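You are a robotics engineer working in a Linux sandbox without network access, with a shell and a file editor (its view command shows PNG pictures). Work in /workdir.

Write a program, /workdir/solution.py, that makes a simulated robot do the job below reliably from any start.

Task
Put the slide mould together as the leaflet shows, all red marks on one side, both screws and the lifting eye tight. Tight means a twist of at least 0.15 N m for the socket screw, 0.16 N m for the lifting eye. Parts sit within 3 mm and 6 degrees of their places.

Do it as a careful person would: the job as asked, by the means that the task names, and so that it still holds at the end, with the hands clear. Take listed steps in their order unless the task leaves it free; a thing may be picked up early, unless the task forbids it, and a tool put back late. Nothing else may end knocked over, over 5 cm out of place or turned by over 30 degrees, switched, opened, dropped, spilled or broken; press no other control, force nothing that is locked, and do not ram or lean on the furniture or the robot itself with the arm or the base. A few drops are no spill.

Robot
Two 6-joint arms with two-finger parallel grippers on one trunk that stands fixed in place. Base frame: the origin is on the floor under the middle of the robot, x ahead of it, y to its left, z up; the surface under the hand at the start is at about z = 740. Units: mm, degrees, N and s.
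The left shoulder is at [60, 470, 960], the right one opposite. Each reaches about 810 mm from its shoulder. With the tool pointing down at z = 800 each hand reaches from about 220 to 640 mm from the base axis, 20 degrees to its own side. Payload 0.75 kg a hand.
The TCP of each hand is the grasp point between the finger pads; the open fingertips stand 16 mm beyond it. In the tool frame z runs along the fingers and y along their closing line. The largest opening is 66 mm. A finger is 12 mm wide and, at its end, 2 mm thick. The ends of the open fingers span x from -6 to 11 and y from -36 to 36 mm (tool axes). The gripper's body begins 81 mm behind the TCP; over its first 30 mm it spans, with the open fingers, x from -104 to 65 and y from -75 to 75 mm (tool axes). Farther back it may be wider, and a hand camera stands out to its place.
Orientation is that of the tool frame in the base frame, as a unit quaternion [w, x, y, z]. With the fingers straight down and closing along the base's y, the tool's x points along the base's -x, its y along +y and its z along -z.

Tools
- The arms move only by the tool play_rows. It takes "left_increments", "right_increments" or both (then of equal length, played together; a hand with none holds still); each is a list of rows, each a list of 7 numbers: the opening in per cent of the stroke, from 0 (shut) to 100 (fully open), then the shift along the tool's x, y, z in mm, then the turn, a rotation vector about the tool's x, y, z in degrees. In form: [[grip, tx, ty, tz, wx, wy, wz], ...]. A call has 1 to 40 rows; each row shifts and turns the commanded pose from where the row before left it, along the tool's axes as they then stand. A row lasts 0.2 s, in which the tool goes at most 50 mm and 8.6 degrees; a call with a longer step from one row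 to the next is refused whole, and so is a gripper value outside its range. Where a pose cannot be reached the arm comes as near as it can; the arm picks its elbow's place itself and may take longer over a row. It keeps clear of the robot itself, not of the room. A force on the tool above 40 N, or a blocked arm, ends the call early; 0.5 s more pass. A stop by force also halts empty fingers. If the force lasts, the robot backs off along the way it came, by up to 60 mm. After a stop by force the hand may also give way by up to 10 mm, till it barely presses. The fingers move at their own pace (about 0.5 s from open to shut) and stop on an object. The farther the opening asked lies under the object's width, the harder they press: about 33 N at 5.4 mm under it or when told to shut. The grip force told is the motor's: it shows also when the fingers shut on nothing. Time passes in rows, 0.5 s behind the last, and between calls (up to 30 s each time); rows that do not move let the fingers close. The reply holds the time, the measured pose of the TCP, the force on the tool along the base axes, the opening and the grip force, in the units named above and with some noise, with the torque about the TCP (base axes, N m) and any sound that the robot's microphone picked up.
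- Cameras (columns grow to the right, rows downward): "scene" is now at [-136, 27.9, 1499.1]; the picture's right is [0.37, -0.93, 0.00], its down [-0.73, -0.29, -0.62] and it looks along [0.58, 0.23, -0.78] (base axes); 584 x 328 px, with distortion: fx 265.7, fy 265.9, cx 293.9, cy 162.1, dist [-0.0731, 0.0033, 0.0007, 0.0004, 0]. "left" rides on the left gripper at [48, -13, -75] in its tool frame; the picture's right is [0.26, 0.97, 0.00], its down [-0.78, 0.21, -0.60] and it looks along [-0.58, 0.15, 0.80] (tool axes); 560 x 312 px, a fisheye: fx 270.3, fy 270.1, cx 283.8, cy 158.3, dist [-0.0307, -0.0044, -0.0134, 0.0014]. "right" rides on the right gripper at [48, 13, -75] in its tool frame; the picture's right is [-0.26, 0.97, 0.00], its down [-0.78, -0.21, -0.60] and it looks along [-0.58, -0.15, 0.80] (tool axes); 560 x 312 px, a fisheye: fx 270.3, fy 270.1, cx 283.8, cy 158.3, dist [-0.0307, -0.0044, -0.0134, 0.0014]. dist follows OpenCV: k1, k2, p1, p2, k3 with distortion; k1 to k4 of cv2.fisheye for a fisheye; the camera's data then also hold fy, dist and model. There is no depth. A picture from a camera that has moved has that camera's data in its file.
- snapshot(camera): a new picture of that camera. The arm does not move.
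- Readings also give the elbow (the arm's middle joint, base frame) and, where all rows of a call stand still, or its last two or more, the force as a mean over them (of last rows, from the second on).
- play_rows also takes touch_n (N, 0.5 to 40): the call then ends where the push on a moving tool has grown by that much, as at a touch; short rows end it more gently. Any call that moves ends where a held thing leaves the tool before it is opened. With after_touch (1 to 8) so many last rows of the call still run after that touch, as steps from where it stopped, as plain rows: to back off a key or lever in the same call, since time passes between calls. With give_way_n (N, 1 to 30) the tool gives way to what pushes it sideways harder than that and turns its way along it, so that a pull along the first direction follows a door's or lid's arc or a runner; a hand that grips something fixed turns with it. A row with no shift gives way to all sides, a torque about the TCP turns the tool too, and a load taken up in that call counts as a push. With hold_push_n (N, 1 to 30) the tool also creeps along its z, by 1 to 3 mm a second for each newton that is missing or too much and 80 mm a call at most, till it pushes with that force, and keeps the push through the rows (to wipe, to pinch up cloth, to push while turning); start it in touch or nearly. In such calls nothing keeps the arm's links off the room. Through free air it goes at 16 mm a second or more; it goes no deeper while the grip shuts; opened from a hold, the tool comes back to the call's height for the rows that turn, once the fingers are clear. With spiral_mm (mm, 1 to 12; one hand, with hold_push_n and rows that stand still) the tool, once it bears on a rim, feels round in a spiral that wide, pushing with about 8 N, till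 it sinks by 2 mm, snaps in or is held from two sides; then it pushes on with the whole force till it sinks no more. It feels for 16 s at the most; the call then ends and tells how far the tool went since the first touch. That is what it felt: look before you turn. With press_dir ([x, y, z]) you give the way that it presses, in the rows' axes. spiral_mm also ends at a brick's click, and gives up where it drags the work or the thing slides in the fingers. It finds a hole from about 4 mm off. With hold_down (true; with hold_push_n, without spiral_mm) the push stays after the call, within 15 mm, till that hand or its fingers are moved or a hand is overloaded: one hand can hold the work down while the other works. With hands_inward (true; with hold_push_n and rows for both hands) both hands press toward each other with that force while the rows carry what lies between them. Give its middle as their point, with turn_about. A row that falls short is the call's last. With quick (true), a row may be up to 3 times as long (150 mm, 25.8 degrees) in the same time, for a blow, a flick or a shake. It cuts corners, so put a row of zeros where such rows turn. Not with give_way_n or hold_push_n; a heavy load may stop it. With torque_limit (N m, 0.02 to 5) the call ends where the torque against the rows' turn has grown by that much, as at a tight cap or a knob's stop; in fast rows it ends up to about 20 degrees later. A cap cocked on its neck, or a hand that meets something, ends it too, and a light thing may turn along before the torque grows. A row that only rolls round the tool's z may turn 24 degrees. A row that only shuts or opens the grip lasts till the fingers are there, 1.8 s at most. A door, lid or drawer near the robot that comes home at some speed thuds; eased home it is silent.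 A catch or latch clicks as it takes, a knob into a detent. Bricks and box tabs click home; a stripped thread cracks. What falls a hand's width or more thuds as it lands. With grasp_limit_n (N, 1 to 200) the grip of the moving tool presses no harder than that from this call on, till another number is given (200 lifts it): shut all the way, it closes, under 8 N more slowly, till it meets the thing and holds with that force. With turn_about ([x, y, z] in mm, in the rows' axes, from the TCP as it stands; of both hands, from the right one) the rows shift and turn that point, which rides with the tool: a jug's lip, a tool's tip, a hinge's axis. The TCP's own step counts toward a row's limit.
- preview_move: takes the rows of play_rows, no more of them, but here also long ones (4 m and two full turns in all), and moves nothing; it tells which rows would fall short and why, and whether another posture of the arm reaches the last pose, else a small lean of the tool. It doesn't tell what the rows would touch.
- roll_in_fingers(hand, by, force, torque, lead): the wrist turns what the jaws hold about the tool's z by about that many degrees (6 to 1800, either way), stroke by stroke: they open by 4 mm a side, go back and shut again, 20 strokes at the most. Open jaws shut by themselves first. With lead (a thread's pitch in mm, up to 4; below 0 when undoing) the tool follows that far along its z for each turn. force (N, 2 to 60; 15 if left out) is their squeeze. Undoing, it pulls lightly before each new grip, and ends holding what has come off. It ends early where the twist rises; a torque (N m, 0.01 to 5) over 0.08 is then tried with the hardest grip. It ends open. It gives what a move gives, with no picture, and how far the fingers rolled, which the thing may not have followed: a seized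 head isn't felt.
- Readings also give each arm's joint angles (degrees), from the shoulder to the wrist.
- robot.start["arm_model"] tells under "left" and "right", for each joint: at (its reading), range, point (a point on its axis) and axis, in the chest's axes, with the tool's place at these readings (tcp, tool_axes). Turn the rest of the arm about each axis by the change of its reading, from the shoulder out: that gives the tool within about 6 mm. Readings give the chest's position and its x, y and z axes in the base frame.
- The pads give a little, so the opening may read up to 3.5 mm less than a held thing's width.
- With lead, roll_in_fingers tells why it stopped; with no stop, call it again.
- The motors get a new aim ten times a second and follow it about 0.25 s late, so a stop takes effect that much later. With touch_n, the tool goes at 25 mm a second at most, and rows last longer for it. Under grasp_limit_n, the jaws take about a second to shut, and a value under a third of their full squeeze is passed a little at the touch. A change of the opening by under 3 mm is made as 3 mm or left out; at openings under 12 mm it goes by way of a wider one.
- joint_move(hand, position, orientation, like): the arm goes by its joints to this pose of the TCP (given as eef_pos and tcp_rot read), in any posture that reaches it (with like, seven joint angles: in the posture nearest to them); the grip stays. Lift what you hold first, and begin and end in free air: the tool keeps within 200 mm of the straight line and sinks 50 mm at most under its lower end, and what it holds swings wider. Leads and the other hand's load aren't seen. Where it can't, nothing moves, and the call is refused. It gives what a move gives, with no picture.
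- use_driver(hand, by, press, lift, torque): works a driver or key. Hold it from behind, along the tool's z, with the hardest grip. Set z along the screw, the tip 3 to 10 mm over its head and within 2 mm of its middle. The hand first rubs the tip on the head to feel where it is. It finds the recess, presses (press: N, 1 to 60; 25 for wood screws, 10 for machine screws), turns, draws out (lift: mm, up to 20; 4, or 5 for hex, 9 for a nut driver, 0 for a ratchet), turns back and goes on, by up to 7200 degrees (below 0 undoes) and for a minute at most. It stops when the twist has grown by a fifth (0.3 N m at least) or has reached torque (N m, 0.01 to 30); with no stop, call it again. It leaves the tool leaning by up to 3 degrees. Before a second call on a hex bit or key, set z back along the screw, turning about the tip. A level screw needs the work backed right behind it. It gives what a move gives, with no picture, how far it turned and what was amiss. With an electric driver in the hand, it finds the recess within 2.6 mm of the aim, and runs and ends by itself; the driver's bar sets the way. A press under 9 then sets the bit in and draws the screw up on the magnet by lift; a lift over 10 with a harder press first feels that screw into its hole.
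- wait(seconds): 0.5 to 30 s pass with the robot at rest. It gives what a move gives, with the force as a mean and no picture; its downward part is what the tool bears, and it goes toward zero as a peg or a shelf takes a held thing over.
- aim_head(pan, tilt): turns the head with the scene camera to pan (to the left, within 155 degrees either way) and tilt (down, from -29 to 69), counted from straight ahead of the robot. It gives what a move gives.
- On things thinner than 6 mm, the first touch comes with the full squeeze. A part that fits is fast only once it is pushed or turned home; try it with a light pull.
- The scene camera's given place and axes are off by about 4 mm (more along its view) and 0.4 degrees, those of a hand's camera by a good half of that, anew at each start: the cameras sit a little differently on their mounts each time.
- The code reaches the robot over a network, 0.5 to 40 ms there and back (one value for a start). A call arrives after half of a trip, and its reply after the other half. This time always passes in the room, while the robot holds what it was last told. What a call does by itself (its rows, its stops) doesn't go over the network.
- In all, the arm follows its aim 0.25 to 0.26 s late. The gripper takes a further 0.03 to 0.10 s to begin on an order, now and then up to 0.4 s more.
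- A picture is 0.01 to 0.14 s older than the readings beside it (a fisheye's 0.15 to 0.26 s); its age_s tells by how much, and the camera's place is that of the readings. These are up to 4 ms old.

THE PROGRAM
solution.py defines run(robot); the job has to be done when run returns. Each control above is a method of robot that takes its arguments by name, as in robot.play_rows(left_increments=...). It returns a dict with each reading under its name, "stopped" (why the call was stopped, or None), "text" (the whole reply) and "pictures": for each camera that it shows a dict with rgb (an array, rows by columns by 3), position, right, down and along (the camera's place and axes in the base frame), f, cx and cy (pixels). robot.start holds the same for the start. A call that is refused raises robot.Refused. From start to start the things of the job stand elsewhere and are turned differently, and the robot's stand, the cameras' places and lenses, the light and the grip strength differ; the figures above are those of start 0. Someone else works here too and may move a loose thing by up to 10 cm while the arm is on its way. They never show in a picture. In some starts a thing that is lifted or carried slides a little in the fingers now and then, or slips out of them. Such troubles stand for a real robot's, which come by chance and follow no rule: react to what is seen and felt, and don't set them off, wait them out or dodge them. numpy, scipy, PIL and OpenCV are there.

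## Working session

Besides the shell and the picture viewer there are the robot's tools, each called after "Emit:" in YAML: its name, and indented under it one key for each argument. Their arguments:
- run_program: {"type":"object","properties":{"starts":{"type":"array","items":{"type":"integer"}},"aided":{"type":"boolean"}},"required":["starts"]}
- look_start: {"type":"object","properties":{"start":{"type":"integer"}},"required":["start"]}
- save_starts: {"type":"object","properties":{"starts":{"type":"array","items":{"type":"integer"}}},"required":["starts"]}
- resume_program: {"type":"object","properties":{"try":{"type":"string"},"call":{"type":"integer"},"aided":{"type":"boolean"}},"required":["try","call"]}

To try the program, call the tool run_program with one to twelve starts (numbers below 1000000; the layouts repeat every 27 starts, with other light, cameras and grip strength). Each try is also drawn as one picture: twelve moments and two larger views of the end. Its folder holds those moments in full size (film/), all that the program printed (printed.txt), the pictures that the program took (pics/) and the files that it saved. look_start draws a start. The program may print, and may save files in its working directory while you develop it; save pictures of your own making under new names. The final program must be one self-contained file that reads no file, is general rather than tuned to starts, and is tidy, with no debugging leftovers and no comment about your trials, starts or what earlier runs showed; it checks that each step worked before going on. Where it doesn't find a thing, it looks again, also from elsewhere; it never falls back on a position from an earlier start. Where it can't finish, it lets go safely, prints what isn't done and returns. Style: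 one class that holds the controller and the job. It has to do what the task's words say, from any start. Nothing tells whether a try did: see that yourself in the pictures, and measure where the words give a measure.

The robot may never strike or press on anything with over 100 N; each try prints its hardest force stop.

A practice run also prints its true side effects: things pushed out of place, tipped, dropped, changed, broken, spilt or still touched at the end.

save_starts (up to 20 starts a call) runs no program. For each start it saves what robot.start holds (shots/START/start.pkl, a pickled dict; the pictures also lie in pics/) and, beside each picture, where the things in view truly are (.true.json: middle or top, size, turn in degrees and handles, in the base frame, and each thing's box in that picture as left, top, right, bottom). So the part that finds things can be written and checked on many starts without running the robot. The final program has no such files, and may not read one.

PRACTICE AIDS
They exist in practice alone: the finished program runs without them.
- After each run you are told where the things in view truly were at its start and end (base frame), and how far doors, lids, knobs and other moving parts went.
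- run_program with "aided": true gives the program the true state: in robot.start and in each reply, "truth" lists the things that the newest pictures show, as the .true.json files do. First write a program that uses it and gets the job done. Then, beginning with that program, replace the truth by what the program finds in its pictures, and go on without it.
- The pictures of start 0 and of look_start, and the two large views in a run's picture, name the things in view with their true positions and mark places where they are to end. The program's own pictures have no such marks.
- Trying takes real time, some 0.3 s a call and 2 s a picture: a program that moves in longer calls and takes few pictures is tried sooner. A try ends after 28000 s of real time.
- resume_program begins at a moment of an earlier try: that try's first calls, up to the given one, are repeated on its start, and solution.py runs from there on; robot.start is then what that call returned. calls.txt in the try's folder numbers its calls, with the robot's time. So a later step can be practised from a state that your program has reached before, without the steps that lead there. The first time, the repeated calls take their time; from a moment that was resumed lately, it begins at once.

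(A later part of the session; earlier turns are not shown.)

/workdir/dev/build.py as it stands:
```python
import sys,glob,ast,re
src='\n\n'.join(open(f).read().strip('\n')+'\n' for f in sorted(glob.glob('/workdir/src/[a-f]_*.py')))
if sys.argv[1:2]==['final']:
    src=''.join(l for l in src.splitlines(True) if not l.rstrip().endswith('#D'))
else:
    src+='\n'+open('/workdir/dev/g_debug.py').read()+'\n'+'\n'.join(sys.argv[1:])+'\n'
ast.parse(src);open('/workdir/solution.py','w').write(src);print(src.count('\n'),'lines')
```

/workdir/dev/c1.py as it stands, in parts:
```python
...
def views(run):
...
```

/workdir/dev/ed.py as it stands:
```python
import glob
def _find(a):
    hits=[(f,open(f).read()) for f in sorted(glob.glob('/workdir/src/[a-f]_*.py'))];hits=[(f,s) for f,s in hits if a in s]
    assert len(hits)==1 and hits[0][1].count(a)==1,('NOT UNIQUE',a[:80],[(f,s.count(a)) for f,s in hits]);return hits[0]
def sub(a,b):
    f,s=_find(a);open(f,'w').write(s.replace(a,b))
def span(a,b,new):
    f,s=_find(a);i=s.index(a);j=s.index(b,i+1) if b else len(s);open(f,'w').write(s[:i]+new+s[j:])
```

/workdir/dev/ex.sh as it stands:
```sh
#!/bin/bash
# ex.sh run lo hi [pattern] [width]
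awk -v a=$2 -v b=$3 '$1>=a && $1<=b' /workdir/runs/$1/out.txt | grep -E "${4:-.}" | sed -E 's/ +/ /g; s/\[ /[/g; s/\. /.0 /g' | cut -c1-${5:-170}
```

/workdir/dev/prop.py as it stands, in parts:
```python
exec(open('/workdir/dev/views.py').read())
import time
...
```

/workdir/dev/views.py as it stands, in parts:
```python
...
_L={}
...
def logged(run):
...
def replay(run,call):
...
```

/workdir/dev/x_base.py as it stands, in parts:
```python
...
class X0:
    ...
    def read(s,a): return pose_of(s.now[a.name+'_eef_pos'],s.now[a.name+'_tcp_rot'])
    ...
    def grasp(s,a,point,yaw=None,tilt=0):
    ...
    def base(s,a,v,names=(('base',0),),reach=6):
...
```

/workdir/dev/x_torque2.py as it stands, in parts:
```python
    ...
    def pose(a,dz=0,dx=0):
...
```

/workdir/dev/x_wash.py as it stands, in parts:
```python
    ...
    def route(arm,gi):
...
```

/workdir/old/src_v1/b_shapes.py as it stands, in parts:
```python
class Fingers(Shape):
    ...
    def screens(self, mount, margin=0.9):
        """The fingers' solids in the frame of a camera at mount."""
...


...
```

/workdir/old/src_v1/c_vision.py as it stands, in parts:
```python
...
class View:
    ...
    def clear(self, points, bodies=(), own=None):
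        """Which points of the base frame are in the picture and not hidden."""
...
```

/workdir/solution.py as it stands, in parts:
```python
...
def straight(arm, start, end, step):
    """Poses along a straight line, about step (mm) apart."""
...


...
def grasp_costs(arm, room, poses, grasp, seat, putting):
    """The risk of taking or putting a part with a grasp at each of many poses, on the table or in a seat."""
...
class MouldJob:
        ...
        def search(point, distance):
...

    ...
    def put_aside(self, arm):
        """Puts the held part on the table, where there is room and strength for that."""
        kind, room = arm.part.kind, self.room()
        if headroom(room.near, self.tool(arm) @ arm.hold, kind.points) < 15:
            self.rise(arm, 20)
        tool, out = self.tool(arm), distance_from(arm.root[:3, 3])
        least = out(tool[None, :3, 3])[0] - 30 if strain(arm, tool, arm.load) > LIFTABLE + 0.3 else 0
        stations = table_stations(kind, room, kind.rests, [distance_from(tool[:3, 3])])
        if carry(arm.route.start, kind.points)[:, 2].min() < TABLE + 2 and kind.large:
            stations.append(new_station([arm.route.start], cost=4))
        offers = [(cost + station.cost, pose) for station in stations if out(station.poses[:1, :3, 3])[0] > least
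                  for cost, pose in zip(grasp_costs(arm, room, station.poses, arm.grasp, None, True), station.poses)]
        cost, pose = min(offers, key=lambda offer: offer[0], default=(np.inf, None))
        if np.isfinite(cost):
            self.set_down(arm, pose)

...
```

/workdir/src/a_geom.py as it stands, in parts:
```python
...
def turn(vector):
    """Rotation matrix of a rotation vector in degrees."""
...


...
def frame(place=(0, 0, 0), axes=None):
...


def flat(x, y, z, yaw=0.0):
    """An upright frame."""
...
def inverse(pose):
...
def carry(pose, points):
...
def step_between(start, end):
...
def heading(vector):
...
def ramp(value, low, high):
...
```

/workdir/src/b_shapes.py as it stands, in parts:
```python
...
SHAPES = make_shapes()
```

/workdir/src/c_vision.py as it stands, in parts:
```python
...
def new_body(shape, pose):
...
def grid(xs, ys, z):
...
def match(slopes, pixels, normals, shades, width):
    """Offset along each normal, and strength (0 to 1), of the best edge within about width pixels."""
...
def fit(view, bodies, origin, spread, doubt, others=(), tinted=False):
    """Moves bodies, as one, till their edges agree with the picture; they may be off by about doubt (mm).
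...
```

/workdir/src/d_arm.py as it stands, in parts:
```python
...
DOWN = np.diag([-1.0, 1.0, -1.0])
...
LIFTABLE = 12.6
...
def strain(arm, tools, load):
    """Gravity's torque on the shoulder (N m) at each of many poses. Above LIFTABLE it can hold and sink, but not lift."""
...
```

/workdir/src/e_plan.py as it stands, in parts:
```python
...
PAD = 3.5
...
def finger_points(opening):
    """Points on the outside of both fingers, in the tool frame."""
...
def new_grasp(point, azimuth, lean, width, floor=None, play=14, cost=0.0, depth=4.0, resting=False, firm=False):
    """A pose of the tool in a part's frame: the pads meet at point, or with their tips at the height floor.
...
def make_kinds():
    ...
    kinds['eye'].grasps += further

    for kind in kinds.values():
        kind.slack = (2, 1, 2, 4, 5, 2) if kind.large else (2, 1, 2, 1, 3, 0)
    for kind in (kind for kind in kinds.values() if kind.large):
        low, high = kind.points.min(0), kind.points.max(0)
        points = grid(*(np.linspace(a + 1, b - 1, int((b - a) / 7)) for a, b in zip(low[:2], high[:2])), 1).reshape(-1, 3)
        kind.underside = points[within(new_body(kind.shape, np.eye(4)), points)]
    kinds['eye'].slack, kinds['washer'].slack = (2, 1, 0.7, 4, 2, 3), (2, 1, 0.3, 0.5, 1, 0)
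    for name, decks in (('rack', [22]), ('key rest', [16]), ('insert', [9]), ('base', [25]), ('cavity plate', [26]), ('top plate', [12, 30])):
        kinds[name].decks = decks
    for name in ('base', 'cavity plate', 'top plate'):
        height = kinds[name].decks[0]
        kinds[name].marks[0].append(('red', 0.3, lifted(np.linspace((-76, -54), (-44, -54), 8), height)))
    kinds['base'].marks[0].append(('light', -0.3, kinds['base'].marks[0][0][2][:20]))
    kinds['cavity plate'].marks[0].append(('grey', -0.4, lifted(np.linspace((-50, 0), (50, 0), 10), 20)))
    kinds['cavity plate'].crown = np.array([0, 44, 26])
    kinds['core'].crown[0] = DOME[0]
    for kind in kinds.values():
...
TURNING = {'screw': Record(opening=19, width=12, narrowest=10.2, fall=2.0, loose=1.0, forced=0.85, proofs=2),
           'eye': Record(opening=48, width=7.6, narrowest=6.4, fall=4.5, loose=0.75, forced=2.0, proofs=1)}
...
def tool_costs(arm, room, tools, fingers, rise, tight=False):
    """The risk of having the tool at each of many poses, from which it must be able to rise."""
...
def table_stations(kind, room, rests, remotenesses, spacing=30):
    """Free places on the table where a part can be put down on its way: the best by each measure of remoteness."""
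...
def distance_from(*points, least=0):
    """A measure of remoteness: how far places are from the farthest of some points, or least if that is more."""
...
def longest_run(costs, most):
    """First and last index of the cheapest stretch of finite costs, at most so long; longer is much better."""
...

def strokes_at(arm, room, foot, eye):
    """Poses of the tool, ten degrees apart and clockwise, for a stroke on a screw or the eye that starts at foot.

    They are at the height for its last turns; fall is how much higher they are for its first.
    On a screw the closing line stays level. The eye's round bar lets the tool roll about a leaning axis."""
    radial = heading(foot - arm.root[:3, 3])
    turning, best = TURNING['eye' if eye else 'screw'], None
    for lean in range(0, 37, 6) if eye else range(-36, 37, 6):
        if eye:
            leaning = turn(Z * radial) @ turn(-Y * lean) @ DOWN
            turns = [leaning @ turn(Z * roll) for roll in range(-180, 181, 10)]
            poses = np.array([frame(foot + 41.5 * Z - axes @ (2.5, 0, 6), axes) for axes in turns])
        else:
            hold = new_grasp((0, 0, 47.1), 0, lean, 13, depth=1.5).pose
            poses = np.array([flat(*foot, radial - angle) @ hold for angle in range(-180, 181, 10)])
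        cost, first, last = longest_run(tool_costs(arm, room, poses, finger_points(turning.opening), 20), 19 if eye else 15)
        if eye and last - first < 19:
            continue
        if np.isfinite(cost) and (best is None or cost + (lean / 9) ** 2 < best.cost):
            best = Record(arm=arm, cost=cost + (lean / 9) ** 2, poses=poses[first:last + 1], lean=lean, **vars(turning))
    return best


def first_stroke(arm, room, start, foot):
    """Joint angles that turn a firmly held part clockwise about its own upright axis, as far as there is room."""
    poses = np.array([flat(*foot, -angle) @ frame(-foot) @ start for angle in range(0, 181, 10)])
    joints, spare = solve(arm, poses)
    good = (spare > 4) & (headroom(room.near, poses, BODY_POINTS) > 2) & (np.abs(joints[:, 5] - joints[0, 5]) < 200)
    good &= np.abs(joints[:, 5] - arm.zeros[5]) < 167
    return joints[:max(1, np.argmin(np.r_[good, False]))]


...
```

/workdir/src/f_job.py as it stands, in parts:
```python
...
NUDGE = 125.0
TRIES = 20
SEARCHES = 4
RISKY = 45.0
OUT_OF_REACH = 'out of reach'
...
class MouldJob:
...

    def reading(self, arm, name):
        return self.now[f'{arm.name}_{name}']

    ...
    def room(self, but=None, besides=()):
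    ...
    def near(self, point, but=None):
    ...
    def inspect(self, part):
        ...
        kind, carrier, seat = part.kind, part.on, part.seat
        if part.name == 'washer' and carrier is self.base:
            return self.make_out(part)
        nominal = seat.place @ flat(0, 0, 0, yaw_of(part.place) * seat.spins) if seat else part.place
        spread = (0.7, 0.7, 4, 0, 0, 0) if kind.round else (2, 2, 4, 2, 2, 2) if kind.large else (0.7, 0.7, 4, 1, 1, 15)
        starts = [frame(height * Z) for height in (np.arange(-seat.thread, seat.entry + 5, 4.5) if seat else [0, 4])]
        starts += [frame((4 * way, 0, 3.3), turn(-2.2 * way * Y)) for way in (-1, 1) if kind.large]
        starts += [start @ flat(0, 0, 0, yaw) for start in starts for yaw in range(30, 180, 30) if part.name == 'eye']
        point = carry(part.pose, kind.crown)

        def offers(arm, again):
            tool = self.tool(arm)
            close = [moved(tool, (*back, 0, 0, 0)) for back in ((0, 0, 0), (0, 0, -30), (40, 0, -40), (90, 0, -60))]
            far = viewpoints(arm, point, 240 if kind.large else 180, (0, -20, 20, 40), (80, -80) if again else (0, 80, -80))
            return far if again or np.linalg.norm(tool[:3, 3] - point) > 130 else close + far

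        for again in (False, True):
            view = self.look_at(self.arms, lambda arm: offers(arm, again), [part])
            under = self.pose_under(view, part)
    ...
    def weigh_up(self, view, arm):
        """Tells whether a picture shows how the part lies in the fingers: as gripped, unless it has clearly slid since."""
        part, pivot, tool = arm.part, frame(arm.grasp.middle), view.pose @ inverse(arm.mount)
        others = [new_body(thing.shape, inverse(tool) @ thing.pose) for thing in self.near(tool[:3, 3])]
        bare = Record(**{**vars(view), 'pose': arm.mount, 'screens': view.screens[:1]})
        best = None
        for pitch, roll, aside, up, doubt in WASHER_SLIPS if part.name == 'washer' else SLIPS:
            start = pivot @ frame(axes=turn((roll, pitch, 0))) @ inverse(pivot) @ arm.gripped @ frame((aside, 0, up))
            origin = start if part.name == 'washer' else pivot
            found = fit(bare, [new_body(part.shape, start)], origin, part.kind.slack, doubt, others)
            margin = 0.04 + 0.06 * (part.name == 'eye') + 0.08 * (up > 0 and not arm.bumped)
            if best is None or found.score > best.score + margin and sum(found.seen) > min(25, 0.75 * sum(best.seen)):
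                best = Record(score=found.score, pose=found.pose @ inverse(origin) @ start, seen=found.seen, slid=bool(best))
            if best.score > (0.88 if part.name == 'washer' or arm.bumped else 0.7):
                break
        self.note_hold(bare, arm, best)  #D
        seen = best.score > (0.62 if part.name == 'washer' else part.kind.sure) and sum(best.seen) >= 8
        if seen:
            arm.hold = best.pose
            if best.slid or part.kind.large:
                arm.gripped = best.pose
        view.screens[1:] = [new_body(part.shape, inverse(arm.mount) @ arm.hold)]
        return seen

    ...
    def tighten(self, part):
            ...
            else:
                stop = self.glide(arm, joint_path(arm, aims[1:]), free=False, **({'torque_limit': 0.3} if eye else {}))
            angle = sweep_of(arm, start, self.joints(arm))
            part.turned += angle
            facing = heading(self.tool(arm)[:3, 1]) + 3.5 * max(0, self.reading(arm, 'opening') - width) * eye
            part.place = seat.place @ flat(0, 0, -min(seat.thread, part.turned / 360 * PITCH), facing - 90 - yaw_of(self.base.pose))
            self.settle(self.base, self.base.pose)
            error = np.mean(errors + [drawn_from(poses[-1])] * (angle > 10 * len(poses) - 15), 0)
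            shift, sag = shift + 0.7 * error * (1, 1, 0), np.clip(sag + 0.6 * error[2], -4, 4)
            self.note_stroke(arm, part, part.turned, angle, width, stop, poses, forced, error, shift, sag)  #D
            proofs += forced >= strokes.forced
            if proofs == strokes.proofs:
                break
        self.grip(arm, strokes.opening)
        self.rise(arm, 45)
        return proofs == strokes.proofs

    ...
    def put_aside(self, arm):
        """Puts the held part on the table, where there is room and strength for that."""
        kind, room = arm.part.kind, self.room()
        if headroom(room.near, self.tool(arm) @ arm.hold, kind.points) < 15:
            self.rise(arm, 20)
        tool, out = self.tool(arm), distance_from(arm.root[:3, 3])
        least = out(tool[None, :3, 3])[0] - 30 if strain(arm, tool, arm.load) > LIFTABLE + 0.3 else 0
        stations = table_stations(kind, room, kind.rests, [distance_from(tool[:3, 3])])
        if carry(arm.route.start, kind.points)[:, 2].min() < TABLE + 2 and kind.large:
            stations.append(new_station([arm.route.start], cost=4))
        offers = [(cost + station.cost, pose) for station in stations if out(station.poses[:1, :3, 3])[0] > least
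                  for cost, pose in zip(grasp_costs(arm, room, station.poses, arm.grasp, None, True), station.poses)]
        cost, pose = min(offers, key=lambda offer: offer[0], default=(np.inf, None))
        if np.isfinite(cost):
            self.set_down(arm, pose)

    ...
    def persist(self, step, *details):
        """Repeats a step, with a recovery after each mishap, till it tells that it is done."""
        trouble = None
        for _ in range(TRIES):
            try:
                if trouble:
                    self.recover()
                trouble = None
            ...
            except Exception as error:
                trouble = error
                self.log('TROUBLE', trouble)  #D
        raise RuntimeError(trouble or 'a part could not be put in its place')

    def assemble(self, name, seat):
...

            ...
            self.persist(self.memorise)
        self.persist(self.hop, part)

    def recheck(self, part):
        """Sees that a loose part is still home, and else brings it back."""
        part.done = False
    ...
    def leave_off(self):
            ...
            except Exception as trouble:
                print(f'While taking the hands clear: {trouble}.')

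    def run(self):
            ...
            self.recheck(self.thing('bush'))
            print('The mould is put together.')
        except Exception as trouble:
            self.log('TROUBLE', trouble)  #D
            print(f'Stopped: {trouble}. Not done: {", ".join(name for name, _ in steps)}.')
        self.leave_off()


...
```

```bash
cd /workdir; bash dev/ex.sh 053_start173 505 720 "" 150 | grep -v "lowered to\|closing in\|lag" | head -70; sed -n '/^def slide_relief/,/^def best_routes/p;/^def best_routes/,/^def [a-z]/p' src/e_plan.py | head -90
```

```text
506 under base 0.72 176 [0.2 0.0 0.05 0.02 -0.0 -0.13] dT [-0.2 0.4] yaw 0 tilt 0 foot 0(0)
506 seated cavity plate 0.88 [188] [-0.92 -0.74 1.01 -0.03 0.07 0.21] dT [0.4 1.6] yaw 0 tilt 0 foot 25(26)
506 lies [-1.12 -0.74 0.96 -0.05 0.07 0.35] True
506 DONE cavity plate 0.46 dT [0.8 0.4] yaw 0 tilt 0 foot 25(25) [0.22 -0.97]
509 scene camera [0.66 0.82 0.77 0.61 0.64 0.45 0.54 0.95 0.95 0.84 0.81 0.84 0.74 0.77 0.44 0.53]
509 ROUTE t=777 core left grasp 5 cost 10.1 lean 6->6 [372.0 -2.0 740.] -> [420.0 237.0 782.] seat
512 track core 0.75 [144] [1.17 -0.06 0.84 -0.02 -0.13 0.14] dT [0.1 -0.5] yaw 0 tilt 0 foot 0(0)
516 track core 0.66 [122] [0.15 0.39 1.85 -0.02 -0.1 0.11] dT [0.5 -0.7] yaw 0 tilt 0 foot 0(1)
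517 at grasp [-1.47 1.68 -0.02]
518 shut 42.60 of 42
518 strain 13.98 slide [-63.64 63.64 0.0 ]
519 slid [-61.48 62.45 -0.73] 11.85
523 hold core 0.66 [115] [-0.21 0.06 -0.8 0.52 -1.56 0.22] tilt 1.3 dT [-0.0 -0.3] yaw 0 tilt 0 foot 43(43)
523 hangs 1.64 0.00
526 hold core 0.72 [117] [-4.22 -0.11 -0.3 -4.72 1.86 0.06] tilt 5.0 dT [-1.4 -3.4] yaw 0 tilt 1 foot 63(64)
526 track base 0.81 136 [-0.35 -0.88 0.71 -0.01 -0.2 0.36] dT [-0.9 1.0 ] yaw 0 tilt 0 foot 0(0)
529 over seat [-0.22 0.25 8.82 0.28 -0.03 -0.16]
565 hold core 0.74 [116] [0.17 -0.05 -0.46 -0.33 3.27 0.0 ] tilt 3.1 dT [-1.3 -2.7] yaw 0 tilt 5 foot 60(66)
565 track base 0.82 132 [0.32 0.96 0.63 -0.01 -0.2 -0.69] dT [-0.1 0.5] yaw 0 tilt 0 foot 0(0)
568 over seat [-0.24 -0.57 8.65 -0.17 -0.01 -0.2 ]
604 hold core 0.72 [115] [-0.41 -0.05 -0.15 -0.13 2.35 -0.28] tilt 2.4 dT [-2.1 -2.4] yaw 0 tilt 5 foot 60(65)
604 track base 0.77 134 [-0.65 -1.51 0.76 0.03 -0.24 0.34] dT [-1.4 1.5] yaw 0 tilt 0 foot 0(0)
607 over seat [0.34 -0.23 9.56 0.03 0.04 -0.1 ]
640 TROUBLE the core does not go in
643 set down [1.69 -0.41 3.06]
648 scene camera [0.71 0.83 0.78 0.66 0.67 0.62 0.64 0.95 0.95 0.85 0.58 0.84 0.74 0.78 0.49 0.57]
648 ROUTE t=942 core left grasp 12 cost 16.5 lean 6->6 [557.0 275.0 740.] -> [419.0 238.0 782.] seat
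651 track core 0.68 [163] [-3.93 1.36 0.62 -0.02 0.02 -0.72] dT [0.1 1.5] yaw 0 tilt 0 foot 0(0)
655 track core 0.77 [120] [-0.38 -0.77 0.37 -0.0 0.07 -0.19] dT [-0.7 1.9] yaw 0 tilt 0 foot 0(0)
656 at grasp [0.96 0.47 0.51]
657 shut 42.60 of 42
657 strain 13.36 slide [-10.35 38.64 0.0 ]
658 slid [-10.0 35.8 -0.56] 12.87
662 hold core 0.75 [117] [0.33 0.22 -1.29 -0.14 0.6 0.02] tilt 7.6 dT [-0.3 2.7] yaw 0 tilt 8 foot 35(42)
662 hangs 0.61 0.00
663 ! stopped in row 17 (left hand): the arm was blocked
664 TROUBLE the left arm did not get there: stopped in row 17 (left hand): the arm was blocked; the commanded pose is now the measured one
670 set down [-1.99 -0.03 -0.14]
675 scene camera [0.68 0.84 0.73 0.66 0.7 0.53 0.64 0.94 0.94 0.86 0.67 0.84 0.74 0.79 0.48 0.5 ]
675 ROUTE t=996 core left grasp 2 cost 16.5 lean 12->12 [553.0 260.0 740.] -> [419.0 238.0 782.] seat
678 track core 0.72 [154] [1.33 0.39 0.75 0.0 -0.07 0.62] dT [0.6 2.3] yaw 0 tilt 0 foot 0(0)
682 track core 0.70 [129] [-0.52 0.68 0.89 0.0 -0.05 0.04] dT [-0.0 1.8] yaw 0 tilt 0 foot 0(0)
683 at grasp [-0.75 1.21 -1.21]
684 shut 43.00 of 42
684 strain 13.26 slide [-14.14 14.14 0.0 ]
685 slid [-9.06 9.05 0.99] 12.91
689 hold core 0.74 [122] [0.21 0.14 -0.33 -0.55 -0.13 0.09] tilt 7.7 dT [0.6 1.4] yaw 0 tilt 7 foot 36(42)
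689 hangs 0.54 0.00
690 ! stopped in row 33 (left hand): the arm was blocked (hand on something outside)
691 TROUBLE the left arm did not get there: stopped in row 33 (left hand): the arm was blocked (hand on something outside); the commanded pose is now 
697 set down [-0.86 -0.67 0.91]
702 scene camera [0.66 0.83 0.74 0.6 0.66 0.55 0.57 0.96 0.94 0.85 0.59 0.84 0.75 0.79 0.45 0.56]
702 ROUTE t=1048 core left grasp 12 cost 15.5 lean 6->6 [554.0 274.0 740.] -> [419.0 238.0 782.] seat
705 track core 0.67 [162] [0.58 -1.34 0.56 -0.02 0.09 2.54] dT [-0.2 2.7] yaw 0 tilt 0 foot 0(0)
709 track core 0.78 [119] [0.17 -0.29 0.51 -0.01 0.1 -0.26] dT [-0.5 2.5] yaw 0 tilt 0 foot 0(0)
710 at grasp [-2.74 0.92 -1.2 ]
711 shut 42.30 of 42
711 strain 13.25 slide [-7.76 28.98 0.0 ]
712 slid [-5.94 21.35 0.44] 12.92
716 hold core 0.75 [116] [0.31 0.26 -0.98 0.22 0.77 0.15] tilt 7.4 dT [-0.3 2.4] yaw 0 tilt 7 foot 35(43)
716 hangs 0.80 0.00
717 ! stopped in row 18 (left hand): the force on the tool passed its limit at 40 N (the readings are from after the stop)
718 TROUBLE the left arm did not get there: stopped in row 18 (left hand): the force on the tool passed its limit at 40 N (the readings are from after
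def slide_relief(kind, room, station, arm):
    """About how much strain (N m) sliding a part from a station can take off an arm's shoulder."""
    pose = station.poses[0]
    inward = unit((arm.root - pose)[:3, 3] * (1, 1, 0))
    return 0 if station.seat else 0.02 * np.max(slides_of(room, carry(pose, kind.rim)) @ inward, initial=0)


def best_routes(kind, arms, room, stations):
def best_routes(kind, arms, room, stations):
    """For each arm and grasp that can take a part at the first station, the first hop on its least risky way to the last."""
    options = [(arm, number, grasp) for arm in arms for number, grasp in enumerate(kind.grasps)]
    costs = np.full((len(stations), len(options)), np.inf)
    choice = np.zeros(costs.shape, int)
    groups = {}
    for index, station in enumerate(stations):
        groups.setdefault((index > 0, id(station.seat), len(station.poses)), []).append(index)
    for members in groups.values():
        poses = np.concatenate([stations[index].poses for index in members])
        for column, (arm, _, grasp) in enumerate(options):
            table = grasp_costs(arm, room, poses, grasp, stations[members[0]].seat, members[0] > 0)
            table = table.reshape(len(members), -1)
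            costs[members, column], choice[members, column] = table.min(1), table.argmin(1)
    fee = np.array([HOP_COST + grasp.cost for _, _, grasp in options])
    leaving = costs.copy()
    leaving[1:, [grasp.short > 0 for _, _, grasp in options]] = np.inf
    relief = {arm.name: slide_relief(kind, room, stations[0], arm) for arm in arms}
    for column, (arm, _, grasp) in enumerate(options if kind.mass > 0.5 else []):
        tools = np.array([station.poses[index] for station, index in zip(stations, choice[:, column])]) @ grasp.held
        torques = strain(arm, tools, load_of(kind, inverse(grasp.held)))
        torques[0] -= relief[arm.name]
        leaving[:, column] += 5 * ramp(torques, LIFTABLE - 1, LIFTABLE) + 50 * ramp(torques, LIFTABLE, LIFTABLE + 2)
    remaining = np.full(len(stations), np.inf)
    for _ in range(5):
        remaining[0], remaining[-1] = np.inf, 0
        arrivals = costs + (remaining + [station.cost for station in stations])[:, None]
        totals = leaving + fee + arrivals.min(0)
        remaining = totals.min(1)
    return [Record(arm=arm, number=number, grasp=grasp, cost=totals[0, column], seat=stations[end].seat,
                   start=stations[0].poses[choice[0, column]], end=stations[end].poses[choice[end, column]])
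            for column, ((arm, number, grasp), end) in enumerate(zip(options, arrivals.argmin(0)))
            if np.isfinite(totals[0, column])]


# ---------------------------------------------------------------- ways through the air


def bulk(arm):
```

```bash
cd /workdir; for d in runs/05[23]_*; do f=$(ls $d/dbg | head -1); echo "$d first $(stat -c %y $d/dbg/$f | cut -c12-19) last $(stat -c %y $d/out.txt | cut -c12-19) calls $(wc -l < $d/calls.txt) $(tail -1 $d/calls.txt | cut -c1-40) $(grep -c 'put together' $d/printed.txt)"; done; sed -n '/^def distance_from/,/^def slides_of/p;/^def stations_for/,/^def /p' src/e_plan.py | head -50
```

```text
runs/052_start159 first 11:03:09 last 11:18:29 calls 814 814 1310.2 s play_rows 0
runs/052_start160 first 11:03:08 last 11:34:37 calls 1486 1486 2479.2 s play_rows 1
runs/052_start161 first 11:03:09 last 11:29:59 calls 1202 1202 2113.4 s play_rows 1
runs/052_start162 first 11:03:42 last 11:29:27 calls 1081 1081 1959.5 s play_rows 1
runs/052_start163 first 11:03:26 last 11:28:16 calls 1094 1094 1937.9 s play_rows 1
runs/052_start164 first 11:03:44 last 11:32:10 calls 1347 1347 2544.4 s snapshot 0
runs/052_start165 first 11:03:24 last 11:31:41 calls 1307 1307 2238.2 s play_rows 1
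runs/052_start166 first 11:03:28 last 11:30:46 calls 1239 1239 2178.1 s play_rows 1
runs/052_start167 first 11:03:40 last 11:31:31 calls 1327 1327 1965.3 s play_rows 0
runs/052_start168 first 11:03:07 last 11:30:44 calls 1235 1235 2159.4 s play_rows 1
runs/052_start169 first 11:03:25 last 11:32:18 calls 1355 1355 2626.5 s play_rows 0
runs/052_start170 first 11:03:44 last 11:31:21 calls 1172 1172 2113.1 s play_rows 1
runs/053_start171 first 11:48:25 last 12:17:53 calls 1156 1156 2041.0 s play_rows 1
runs/053_start172 first 11:48:44 last 12:18:37 calls 1196 1196 2087.0 s play_rows 1
runs/053_start173 first 11:48:47 last 12:07:49 calls 956 956 1500.7 s joint_move 0
runs/053_start174 first 11:48:25 last 12:10:30 calls 1011 1011 1869.3 s snapshot 0
runs/053_start175 first 11:48:45 last 12:18:37 calls 1110 1110 2031.7 s play_rows 1
runs/053_start176 first 11:48:22 last 12:22:56 calls 1389 1389 2540.3 s play_rows 1
runs/053_start177 first 11:48:59 last 12:20:03 calls 1178 1178 2209.4 s play_rows 1
runs/053_start178 first 11:48:26 last 12:22:46 calls 1400 1400 2552.1 s play_rows 1
runs/053_start179 first 11:48:46 last 12:17:34 calls 1176 1176 2048.0 s play_rows 1
runs/053_start180 first 11:48:54 last 12:17:35 calls 1153 1153 2014.7 s play_rows 1
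runs/053_start181 first 11:48:59 last 12:54:03 calls 2201 2201 3459.5 s joint_move 0
runs/053_start182 first 11:49:00 last 12:17:47 calls 1146 1146 2045.9 s play_rows 1
def distance_from(*points, least=0):
    """A measure of remoteness: how far places are from the farthest of some points, or least if that is more."""
    return lambda places: np.max([np.linalg.norm(places[:, :2] - point[:2], axis=1) for point in points], 0).clip(least)


def stations_for(kind, pose, arms, room, spacing):
def stations_for(kind, pose, arms, room, spacing):
    """Where a part may be put down: between the arms, or a plate near where it lies; the core by the left arm, too."""
    """Where a part may be put down: between the arms, or a plate near where it lies; the core by the left arm, too."""
    left, right = (arm.root[:3, 3] for arm in arms)
    left, right = (arm.root[:3, 3] for arm in arms)
    if kind.name.endswith('plate'):
    if kind.name.endswith('plate'):
        return table_stations(kind, room, kind.rests, [distance_from(pose[:3, 3])], spacing)
        return table_stations(kind, room, kind.rests, [distance_from(pose[:3, 3])], spacing)
    further = [distance_from(left, right + 140 * Y), distance_from(left, least=380)] if kind.name == 'core' else []
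    further = [distance_from(left, right + 140 * Y), distance_from(left, least=380)] if kind.name == 'core' else []
    rests = kind.rests[:1 if pose[2, 2] > 0.9 else 2]
    rests = kind.rests[:1 if pose[2, 2] > 0.9 else 2]
    return table_stations(kind, room, rests, [distance_from(left, right, least=450), *further], spacing)
    return table_stations(kind, room, rests, [distance_from(left, right, least=450), *further], spacing)




def load_of(kind, hold):
def load_of(kind, hold):
    return Record(place=carry(hold, kind.middle), mass=kind.mass)


def slides_of(room, rim):
```

```bash
cd /workdir; cat > /tmp/t3.py <<'E'
exec(open('/workdir/dev/views.py').read())
import re,sys
rows=[]
for f in sorted(glob.glob('runs/05[23]_*/out.txt')):
    run=f.split('/')[1]
    if run.endswith('159'): continue
    n=0
    for l in open(f):
        m=re.match(r'(\d+)\s+hold core ([\d.]+) \[\d+\] \[(.*?)\]',l)
        if m and n<4:
            n+=1;st=[float(x) for x in m[3].split()]
            if abs(st[0])>1.2 or abs(st[3])>2 or abs(st[4])>2.5: rows.append((run,int(m[1]),m[2],st))
for run,c,sc,st in rows:
    s,v=replay(run,c);arm=s.arm
    tool=v.pose@inverse(arm.mount);pivot=frame((PAD,0,12))
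    others=[new_body(t.shape,inverse(tool)@t.pose) for t in s.near(tool[:3,3])]
    bare=Record(**{**vars(v),'pose':arm.mount,'screens':v.screens[:1]})
    out=''
    for slack in ((2,1,2,4,5,2),(0.6,1,2,1,4,1),(0.3,0.5,2,0.4,3,0.5)):
        start=arm.hold
        f=fit(bare,[new_body(SHAPES['core'],start)],pivot,slack,4,others)
        out+=' | %.2f %s'%(f.score,' '.join('%.1f'%x for x in step_between(pivot,f.pose)))
    print(run[-3:],c,sc,out)
    _L.clear()
E
python3 /tmp/t3.py
```

```text
164 522 0.72  | 0.67 -0.5 -0.0 -0.4 0.7 -0.6 -0.1 | 0.69 -0.0 -0.1 -0.4 0.1 -0.9 0.1 | 0.69 -0.0 -0.1 -0.3 0.0 -0.9 0.1
164 525 0.75  | 0.75 1.3 0.1 -0.6 -1.8 -0.6 0.3 | 0.72 0.2 0.0 -0.2 -0.1 0.1 -0.0 | 0.72 0.1 0.0 -0.1 -0.0 0.1 -0.0
165 548 0.84  | 0.67 0.2 -0.2 -0.5 -0.2 0.0 0.7 | 0.67 0.2 -0.2 -0.5 -0.1 -0.0 0.7 | 0.65 0.1 -0.2 -0.4 -0.1 -0.0 0.5
167 550 0.57  | 0.53 0.5 0.0 0.3 0.4 -0.4 0.0 | 0.51 0.1 0.0 0.4 0.0 -0.3 -0.0 | 0.52 0.0 0.0 0.4 0.0 -0.3 -0.0
167 595 0.56  | 0.56 0.8 0.2 -0.0 -1.8 4.6 -0.2 | 0.54 0.1 0.2 -0.2 -0.1 4.6 -0.0 | 0.55 0.0 0.1 -0.3 -0.0 3.7 0.1
169 594 0.79  | 0.79 0.0 -0.1 0.0 -2.6 0.1 -0.2 | 0.75 -0.0 -0.1 0.1 -0.4 -0.1 -0.4 | 0.75 -0.1 -0.1 0.2 -0.1 -0.2 -0.3
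170 469 0.76  | 0.69 -0.4 -0.4 -0.5 -2.2 -1.9 0.2 | 0.67 0.2 -0.1 -0.6 0.1 -2.1 -0.2 | 0.68 0.1 -0.0 -0.8 0.0 -1.4 0.0
172 506 0.69  | 0.64 -0.4 0.0 -1.1 0.1 -1.0 -0.4 | 0.66 -0.1 0.1 -1.1 0.2 -1.3 -0.2 | 0.66 -0.0 0.1 -1.0 0.0 -1.4 -0.1
173 526 0.72  | 0.64 0.0 -0.1 -1.0 -1.2 0.6 0.0 | 0.63 0.1 -0.1 -0.9 -0.3 0.6 0.0 | 0.62 0.0 -0.0 -0.8 -0.1 0.6 -0.0
173 565 0.74  | 0.74 0.2 -0.0 -0.5 -0.3 3.3 0.0 | 0.74 0.1 -0.0 -0.4 -0.1 3.3 -0.0 | 0.74 0.0 -0.0 -0.3 -0.0 3.2 -0.0
174 504 0.69  | 0.69 -2.2 0.2 0.8 -1.2 2.8 0.0 | 0.58 -0.2 0.1 -0.1 -0.1 2.5 0.3 | 0.57 -0.1 0.1 0.1 -0.0 2.3 0.3
176 494 0.73  | 0.69 -0.3 -0.0 -0.6 -0.5 0.3 -0.3 | 0.70 -0.1 -0.0 -0.5 -0.2 0.2 -0.2 | 0.71 -0.0 -0.0 -0.3 -0.1 0.1 -0.1
177 500 0.78  | 0.78 -2.1 -0.2 1.4 0.3 0.1 -0.6 | 0.64 -0.5 0.2 -0.7 0.0 0.8 0.1 | 0.61 -0.1 0.2 -0.9 0.0 0.8 0.1
178 586 0.74  | 0.74 -2.0 -0.2 -0.5 -3.8 0.8 0.1 | 0.66 -0.1 -0.2 -1.1 -0.2 0.2 -0.1 | 0.63 0.0 -0.2 -1.2 -0.0 -0.1 -0.0
180 503 0.73  | 0.73 -1.2 -0.2 -0.1 -2.8 0.2 0.1 | 0.68 -0.0 -0.1 -0.4 -0.4 -0.3 -0.1 | 0.67 -0.0 -0.1 -0.4 -0.1 -0.3 -0.1
```

```bash
cd /workdir; cat > /tmp/e1.py <<'E'
exec(open('/workdir/dev/ed.py').read())
sub("""    kinds['eye'].slack, kinds['washer'].slack = (2, 1, 0.7, 4, 2, 3), (2, 1, 0.3, 0.5, 1, 0)
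""","""    kinds['eye'].slack, kinds['washer'].slack = (2, 1, 0.7, 4, 2, 3), (2, 1, 0.3, 0.5, 1, 0)
    kinds['core'].slack = (0.7, 1, 2, 1, 4, 1)
""")
sub("margin = 0.04 + 0.06 * (part.name == 'eye') + 0.08","margin = 0.04 + 0.06 * (part.name in ('eye', 'core')) + 0.08")
sub("""        stations = table_stations(kind, room, kind.rests, [distance_from(tool[:3, 3])])
        if carry(arm.route.start""","""        inward = [distance_from(arm.root[:3, 3], least=380)] if kind.mass > 0.5 else []
        stations = table_stations(kind, room, kind.rests, [distance_from(tool[:3, 3]), *inward])
        if carry(arm.route.start""")
sub("""        offers = [(cost + station.cost, pose) for station in stations if out(station.poses[:1, :3, 3])[0] > least
""","""        offers = [(cost + station.cost + toil(strain(arm, pose @ arm.grasp.held, arm.load)) * (kind.mass > 0.5), pose)
                  for station in stations if out(station.poses[:1, :3, 3])[0] > least
""")
sub("""        leaving[:, column] += 5 * ramp(torques, LIFTABLE - 1, LIFTABLE) + 50 * ramp(torques, LIFTABLE, LIFTABLE + 2)
""","""        leaving[:, column] += toil(torques)
""")
sub("""def best_routes(kind, arms, room, stations):""",'''def toil(torque):
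    """The risk of having to lift a part with a strain on the shoulder."""
    return 5 * ramp(torque, LIFTABLE - 1, LIFTABLE) + 50 * ramp(torque, LIFTABLE, LIFTABLE + 2)


def best_routes(kind, arms, room, stations):''')
sub("""        point = carry(part.pose, kind.crown)

        def offers(arm, again):""","""        if not seat and part.name.endswith(('washer', 'plug')) and part.pose[2, 2] > 0.9:
            spread, starts = (1.5, 1.5, 0, 0, 0, 0), [frame(aside) for aside in grid(*[(0, -4, 4, -8, 8)] * 2, 0).reshape(-1, 3)]
        point = carry(part.pose, kind.crown)

        def offers(arm, again):""")
span('''def strokes_at(arm, room, foot, eye):''','''def first_stroke(''','''def strokes_at(arm, room, foot, eye):
    """Poses of the tool, ten degrees apart and clockwise, for a stroke on a screw or the eye that starts at foot.

    They are at the height for its last turns; fall is how much higher they are for its first.
    On a screw the closing line stays level. The eye's round bar lets the tool roll about a leaning axis.
    Where strokes would else be short, the backs of the fingers may brush the plate's boss."""
    radial = heading(foot - arm.root[:3, 3])
    turning, best = TURNING['eye' if eye else 'screw'], None
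    for lean in range(0, 37, 6) if eye else range(-36, 37, 6):
        if eye:
            leaning = turn(Z * radial) @ turn(-Y * lean) @ DOWN
            turns = [leaning @ turn(Z * roll) for roll in range(-180, 181, 10)]
            poses = np.array([frame(foot + 41.5 * Z - axes @ (2.5, 0, 6), axes) for axes in turns])
        else:
            height = 47.1 + max(0, 6 * np.sin(np.radians(abs(lean))) - 1.3)
            hold = new_grasp((0, 0, height), 0, lean, 13, depth=1.5).pose
            poses = np.array([flat(*foot, radial - angle) @ hold for angle in range(-180, 181, 10)])
        for brushing in [False] if eye else [False, True]:
            costs = tool_costs(arm, room, poses, finger_points(turning.opening), 20, brushing)
            cost, first, last = longest_run(costs, 19 if eye else 15)
            cost += (lean / 9) ** 2 + 12 * brushing
            if np.isfinite(cost) and (not eye or last - first == 19) and (best is None or cost < best.cost):
                best = Record(arm=arm, cost=cost, poses=poses[first:last + 1], lean=lean, **vars(turning))
    return best


''')
sub("""            shift, sag = shift + 0.7 * error * (1, 1, 0), np.clip(sag + 0.6 * error[2], -4, 4)
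""","""            shift, sag = shift + 0.7 * error * (1, 1, 0), np.clip(sag + 0.6 * error[2], -4, 4)
            if sag > 3 and not eye:
                shift[2], sag = min(2, shift[2] + 0.7), 1.0
""")
sub("""        for _ in range(TRIES):
            try:
                if trouble:""","""        for count in range(TRIES):
            if count > 2 and self.now['time_s'] > PATIENCE:
                break
            try:
                if trouble:""")
sub("""                trouble = error
""","""                trouble = error
                self.report(f'Mishap: {error}.')
""")
sub("""TRIES = 20
""","""TRIES = 20
PATIENCE = 3800.0
""")
sub("""        self.persist(self.hop, part)

    def recheck""","""        self.persist(self.hop, part)
        self.report(f'The {name} is in its place{" and tight" if seat.thread else ""}.')

    def recheck""")
sub("""    def reading(self, arm, name):""","""    def report(self, news):
        print(f'{self.now["time_s"]:5.0f} s  {news}')

    def reading(self, arm, name):""")
sub("print(f'While taking the hands clear: {trouble}.')","self.report(f'While taking the hands clear: {trouble}.')")
sub("print('The mould is put together.')","self.report('The mould is put together.')")
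sub("""print(f'Stopped: {trouble}. Not done:""","""self.report(f'Stopped: {trouble}. Not done:""")
E
python3 /tmp/e1.py; grep -n "^def strain" -A12 src/*.py | cut -c1-160; cat > /tmp/t2b.py <<'E'
exec(open('/workdir/dev/views.py').read())
for run in ('053_start181','053_start171','053_start177','052_start163','053_start179'):
    L=logged(run);s,v=replay(run,L['views'][-1]['call'])
    for t in s.things:
        if t.name=='screw' and t.pose is not None:
            foot=carry(s.base.pose,np.r_[np.array([0,46*np.sign(t.place[1,3])]),24])
            p=strokes_at(s.arms[0],s.room(t),foot,False);print(run,foot.round(),p and (round(p.cost,1),p.lean,len(p.poses)))
    _L.clear()
E
python3 /tmp/t2b.py; grep -h STROKES runs/053_start1{71,77,79}/out.txt runs/052_start163/out.txt
```

```text
src/d_arm.py:108:def strain(arm, tools, load):
src/d_arm.py-109-    """Gravity's torque on the shoulder (N m) at each of many poses. Above LIFTABLE it can hold and sink, but not lift."""
src/d_arm.py-110-    pitch = np.radians(solve(arm, tools)[0][..., 1])
src/d_arm.py-111-    hand, wrist, weight = np.moveaxis(spread_over(inverse(arm.root) @ tools, [(70 - HAND) * Z, -HAND * Z, load.place]), -2, 0)
src/d_arm.py-112-    outward = unit(wrist * (1, 1, 0))
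src/d_arm.py-113-    elbow = UPPER_ARM[0] * np.cos(pitch) + UPPER_ARM[2] * np.sin(pitch)
src/d_arm.py-114-    return 0.00981 * (0.75 * elbow + ((0.35 * wrist + 1.1 * hand + load.mass * weight) * outward).sum(-1))
src/d_arm.py-115-
src/d_arm.py-116-
src/d_arm.py-117-def spare_shoulder(arm, here, path):
src/d_arm.py-118-    """Joint angles along the same way of the TCP, with the tool tilted wherever the shoulder would have to lift too much."""
src/d_arm.py-119-    eased = [here]
src/d_arm.py-120-    for joints in path:
053_start181 [611.  88. 764.] (np.float64(41.2), 30, 9)
053_start181 [520.  99. 764.] (np.float64(11.4), 6, 15)
053_start171 [493. 156. 764.] (np.float64(9.4), -6, 16)
053_start171 [428.  91. 764.] (np.float64(10.9), 12, 16)
053_start177 [491. 184. 764.] (np.float64(9.2), -6, 16)
053_start177 [438. 260. 764.] (np.float64(8.9), 0, 16)
052_start163 [432. 309. 764.] (np.float64(8.9), 0, 16)
052_start163 [494. 241. 764.] (np.float64(9.3), -6, 16)
053_start179 [469. 171. 764.] (np.float64(14.5), 6, 9)
053_start179 [449.  81. 764.] (np.float64(11.9), 0, 11)
664 STROKES left 9.29 18 20
934 STROKES left 8.80 0 16
1069 STROKES left 9.25 0 16
699 STROKES left 5.29 0 20
960 STROKES left 9.31 6 16
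1096 STROKES left 9.23 -6 16
759 STROKES left 7.07 12 20
982 STROKES left 8.98 0 16
1087 STROKES left 10.63 -6 14
640 STROKES left 5.29 0 20
917 STROKES left 9.11 -6 16
1018 STROKES left 8.94 0 16
```

```bash
cd /workdir; cat > /tmp/e2.py <<'E'
exec(open('/workdir/dev/ed.py').read())
span("""        offers = [(cost + station.cost + toil(""","""        cost, pose = min(offers, key=lambda offer: offer[0], default=(np.inf, None))""","""        offers = []
        for station in (station for station in stations if out(station.poses[:1, :3, 3])[0] > least):
            costs = grasp_costs(arm, room, station.poses, arm.grasp, None, True)
            offers += zip(costs + station.cost + toil(strain(arm, station.poses @ arm.grasp.held, arm.load)), station.poses)
""")
E
python3 /tmp/e2.py
python3 dev/build.py final; cat > dev/lint.py <<'E'
import ast,re,collections
src=open('/workdir/solution.py').read();T=ast.parse(src)
names=collections.Counter(re.findall(r'[A-Za-z_]\w*',src))
for n in ast.walk(T):
    if isinstance(n,(ast.FunctionDef,ast.ClassDef)) and names[n.name]<2: print('unused def',n.name)
for n in T.body:
    if isinstance(n,ast.Assign):
        for t in ast.walk(n.targets[0]):
            if isinstance(t,ast.Name) and names[t.id]<2: print('unused const',t.id)
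    if isinstance(n,(ast.Import,ast.ImportFrom)):
        for a in n.names:
            if names[(a.asname or a.name).split('.')[0]]<2: print('unused import',a.name)
for f in ast.walk(T):
    if isinstance(f,ast.FunctionDef):
        st={x.id for x in ast.walk(f) if isinstance(x,ast.Name) and isinstance(x.ctx,ast.Store)}|{a.arg for a in f.args.args}
        ld={x.id for x in ast.walk(f) if isinstance(x,ast.Name) and isinstance(x.ctx,ast.Load)}
        u=st-ld-{'_','self'}
        if u: print('unused in',f.name,u)
at=collections.Counter((x.attr,type(x.ctx).__name__) for x in ast.walk(T) if isinstance(x,ast.Attribute))
kw={k.arg for x in ast.walk(T) if isinstance(x,ast.Call) and getattr(x.func,'id','')=='Record' for k in x.keywords}
print('never read:',[a for a in {a for a,c in at if c=='Store'}|kw if a and not at[(a,'Load')]])
print('classes',[n.name for n in ast.walk(T) if isinstance(n,ast.ClassDef)])
L=src.splitlines();print('lines',len(L),'>130:',sum(len(l)>130 for l in L),'>140:',[i+1 for i,l in enumerate(L) if len(l)>140])
print([l.strip()[:60] for l in L if '#' in l])
print([l for l in L if re.search(r'self\.(log|note_|record)|truth|open\(',l)])
E
python3 dev/lint.py; head -30 solution.py
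```

```text
3074 lines
unused def __init__
unused in straight {'arm'}
unused in confirm {'hunches'}
never read: ['scores', 'lean']
classes ['MouldJob']
lines 3074 >130: 25 >140: [738, 740, 1086, 2317]
['# ----------------------------------------------------------', '# ----------------------------------------------------------', '# ----------------------------------------------------------', '# ----------------------------------------------------------', '# ----------------------------------------------------------', '# The jaws open to opening between strokes, and shut to abou', '# the share loose of its turns. It is tight once it has so m', '# ----------------------------------------------------------', '# ----------------------------------------------------------', '# ----------------------------------------------------------', '# ----------------------------------------------------------', '# ----------------------------------------------------------', '# ----------------------------------------------------------', '# ----------------------------------------------------------', '# ----------------------------------------------------------', '# ----------------------------------------------------------', '# ----------------------------------------------------------']
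[]
from types import SimpleNamespace as Record

import cv2
import numpy as np
from scipy.interpolate import CubicSpline
from scipy.optimize import least_squares, linprog
from scipy.spatial import ConvexHull, cKDTree
from scipy.spatial.transform import Rotation

# ---------------------------------------------------------------- frames

X, Y, Z = np.eye(3)


def turn(vector):
    """Rotation matrix of a rotation vector in degrees."""
    return cv2.Rodrigues(np.radians(np.asarray(vector, float)))[0]


def turn_of(matrix):
    """Rotation vector, in degrees, of a rotation matrix or a frame."""
    return Rotation.from_matrix(matrix[:3, :3]).as_rotvec(degrees=True)


def frame(place=(0, 0, 0), axes=None):
    out = np.eye(4)
    out[:3, 3] = place
    if axes is not None:
        out[:3, :3] = axes
    return out
```

```bash
cd /workdir; for n in 738 740 1086 2317; do sed -n ${n}p solution.py; done; grep -n "scores\b" src/*.py | grep -v colour_scores | cut -c1-190; grep -n "lean=lean\|\.lean" src/*.py dev/g_debug.py | cut -c1-150; sed -n '/^def straight/,/^def /p' src/*.py; grep -c "straight(arm, " src/*.py dev/g_debug.py; grep -n "straight(" dev/*.py | cut -c1-100 | head; sed -n 1,40p dev/mock.py | cut -c1-200
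```

```text
                  zeros=np.zeros(6), park=frame((250, 600 * side, 1050), DOWN), aim=None, command=None, opening=STROKE, mounts=[], mount=None,
                  part=None, route=None, grasp=None, hold=None, gripped=None, bumped=False, load=None, parked=False, view=None, opening_read=STROKE)
    for name, decks in (('rack', [22]), ('key rest', [16]), ('insert', [9]), ('base', [25]), ('cavity plate', [26]), ('top plate', [12, 30])):
                view = self.look_over(self.arms, new_body(SHAPES['insert'], frame(point + 70 * Z * part.kind.large)), point, distance, rolls)
src/c_vision.py:121:    """The highest peaks of a map of scores: each one's score, x, y and the yaw."""
src/c_vision.py:166:    images, scores = {name: colour_of(view, name, ground) for name in {mark[0] for mark in marks}}, 0.0
src/c_vision.py:170:        scores += weight * (sample(view, images[colour], there) * shown).mean(1)
src/c_vision.py:171:    return scores
src/c_vision.py:288:        firmness, pull, scores = np.zeros((6, 6)), np.zeros(6), []
src/c_vision.py:291:                scores.append(0.0)
src/c_vision.py:296:            scores.append(float(np.mean(np.minimum(1, 2 * strength) * np.exp(-0.5 * (offsets / near) ** 2))))
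src/c_vision.py:308:    return Record(pose=origin, score=np.dot(scores, seen) / max(10, sum(seen)), scores=scores, seen=seen,
src/f_job.py:725:            self.log('scene camera', found.scores)  #D
src/e_plan.py:543:                best = Record(arm=arm, cost=cost, poses=poses[first:last + 1], lean=lean, **vars(turning))
src/f_job.py:547:            found = max([found] + self.leanings(view, part, part.on.pose), key=lambda other: other.score + 0.1 * (other is found))
src/f_job.py:588:                fits += self.leanings(view, part, under)
src/f_job.py:1280:        self.log('STROKES', arm.name, strokes.cost, strokes.lean, len(strokes.poses))  #D
def straight(arm, start, end, step):
    """Poses along a straight line, about step (mm) apart."""
    gap = step_between(start, end)
    count = int(max(np.linalg.norm(gap[:3]) / step, np.linalg.norm(gap[3:]) / 8)) + 1
    return [between(start, end, (index + 1) / count) for index in range(count)]


def aimed(arm, tool, opening):
src/a_geom.py:0
src/b_shapes.py:0
src/c_vision.py:0
src/d_arm.py:1
src/e_plan.py:2
src/f_job.py:2
dev/g_debug.py:0
# crude kinematic stand-in for the robot, to catch Python errors:  python3 dev/mock.py layout [settings]
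import sys,os,subprocess,pickle,time
lay=int(sys.argv[1]);os.chdir('/workdir')
import glob
for f in sorted(glob.glob('src/[a-f]_*.py'))+['dev/g_debug.py']: exec(compile(open(f).read(),os.path.abspath(f),'exec'))
for a in sys.argv[2:]: exec(a)
TR=pickle.load(open('dev/truth.pkl','rb'));T={NAMES.get(k,k):v for k,v in TR[lay].items()}
ST=pickle.load(open('shots/0/start.pkl','rb'));CAM={k:{a:b for a,b in v.items() if a!='rgb'} for k,v in ST['pictures'].items()}
W=[Record(name=k,pose=flat(*T[k][0]['centre'][:2],TABLE,T[k][0]['yaw'])@KINDS[k].rests[0]) for k in ('base','top plate','cavity plate','core','insert','bush','eye')]
t=T['size plug'][0];K=flat(*t['centre'][:2],762,t['yaw'])@flat(-25,50,-22);W+=[Record(name='rack',pose=K)]+[Record(name=n,pose=K@frame(p)) for n,p in RACKED]
COL={'base':(70,70,72),'rack':(200,150,100),'core':(210,170,40),'size plug':(230,200,30),'date plug':(220,90,40),'bush':(60,60,62),'screw':(40,40,42),'eye':(120,120,122),'pin':(140,140,142)}
def render(data,bodies):
    v=Record(data=data,fisheye=data['model']=='fisheye');P=frame(data['position'],np.array([data['right'],data['down'],data['along']]).T);S=2
    H,Wd=(312,560) if v.fisheye else (328,584);im=np.zeros((H*S,Wd*S,3),np.uint8);im[:]=(165,125,85);items=[]
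    def poly(pts,col):
        pts=np.vstack([np.linspace(a,b,6,endpoint=False) for a,b in zip(pts,np.roll(pts,-1,0))]);c=carry(inverse(P),pts)
        if (c[:,2]>3).sum()>2 and (v.fisheye or (c[:,2]>3).all()): cv2.fillPoly(im,[(((project(v,c[c[:,2]>3])+.5)*S-.5)*16).astype(np.int32)],col,cv2.LINE_AA,4)
    for name,sh,pose in sorted(bodies,key=lambda b:(b[0]=='f',carry(b[2],b[1].solids[0].points)[:,2].max())):
        eye=carry(inverse(pose),P[:3,3]);col=np.array((25,25,25) if name=='f' else COL.get(name,(185,185,187)))
        for so in sorted(sh.solids,key=lambda so:-np.linalg.norm(so.points.mean(0)-eye)):
            for pl in so.planes:
                if pl[:3]@eye+pl[3]<=0: continue
                q=so.points[np.abs(so.points@pl[:3]+pl[3])<.05]
                if len(q)<3: continue
                a=unit(np.cross(pl[:3],[.3,.5,.8]));q=q[cv2.convexHull(np.c_[q@a,q@np.cross(pl[:3],a)].astype(np.float32),returnPoints=False)[:,0]]
                poly(carry(pose,q),(col*(.7+.3*(pose[:3,:3]@pl[:3])[2])).tolist())
        if name in('base','top plate','cavity plate'):
            h={'base':25,'top plate':12,'cavity plate':26}[name];poly(carry(pose,lifted(box(-80,-40.2,-57.8,-50.1),h)),(200,30,30))
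            for x,y,r in [(*p,6.4) for p in PIN_HOLES]+[(*p,4.1) for p in SCREW_HOLES]: poly(carry(pose,lifted(circle(x,y,r),h)),(15,15,15))
        if name=='insert':
            for x,r in ((-49,9.2),(-20,3.1),(18,7.2),(52,3.1)): poly(carry(pose,lifted(circle(x,0,r),9)),(90,70,50))
        if name=='washer': poly(carry(pose,lifted(circle(0,0,4.3),1.6)),(60,50,40))
    return cv2.resize(im,(Wd,H),interpolation=cv2.INTER_AREA)
class Mock:
    class Refused(Exception): pass
    def __init__(s):
        s.P={'left':frame((350,49,992),DOWN),'right':frame((423,-322,1033),DOWN)};s.op={'left':66.,'right':66.};s.held={};s.t=0;s.twist={};s.A={'left':new_arm('left',1),'right':new_arm('right',-1)};s.
    def reply(s,stop=None):
        r=dict(time_s=s.t,stopped=stop,text='taken',pictures={})
        for h,P in s.P.items():
```

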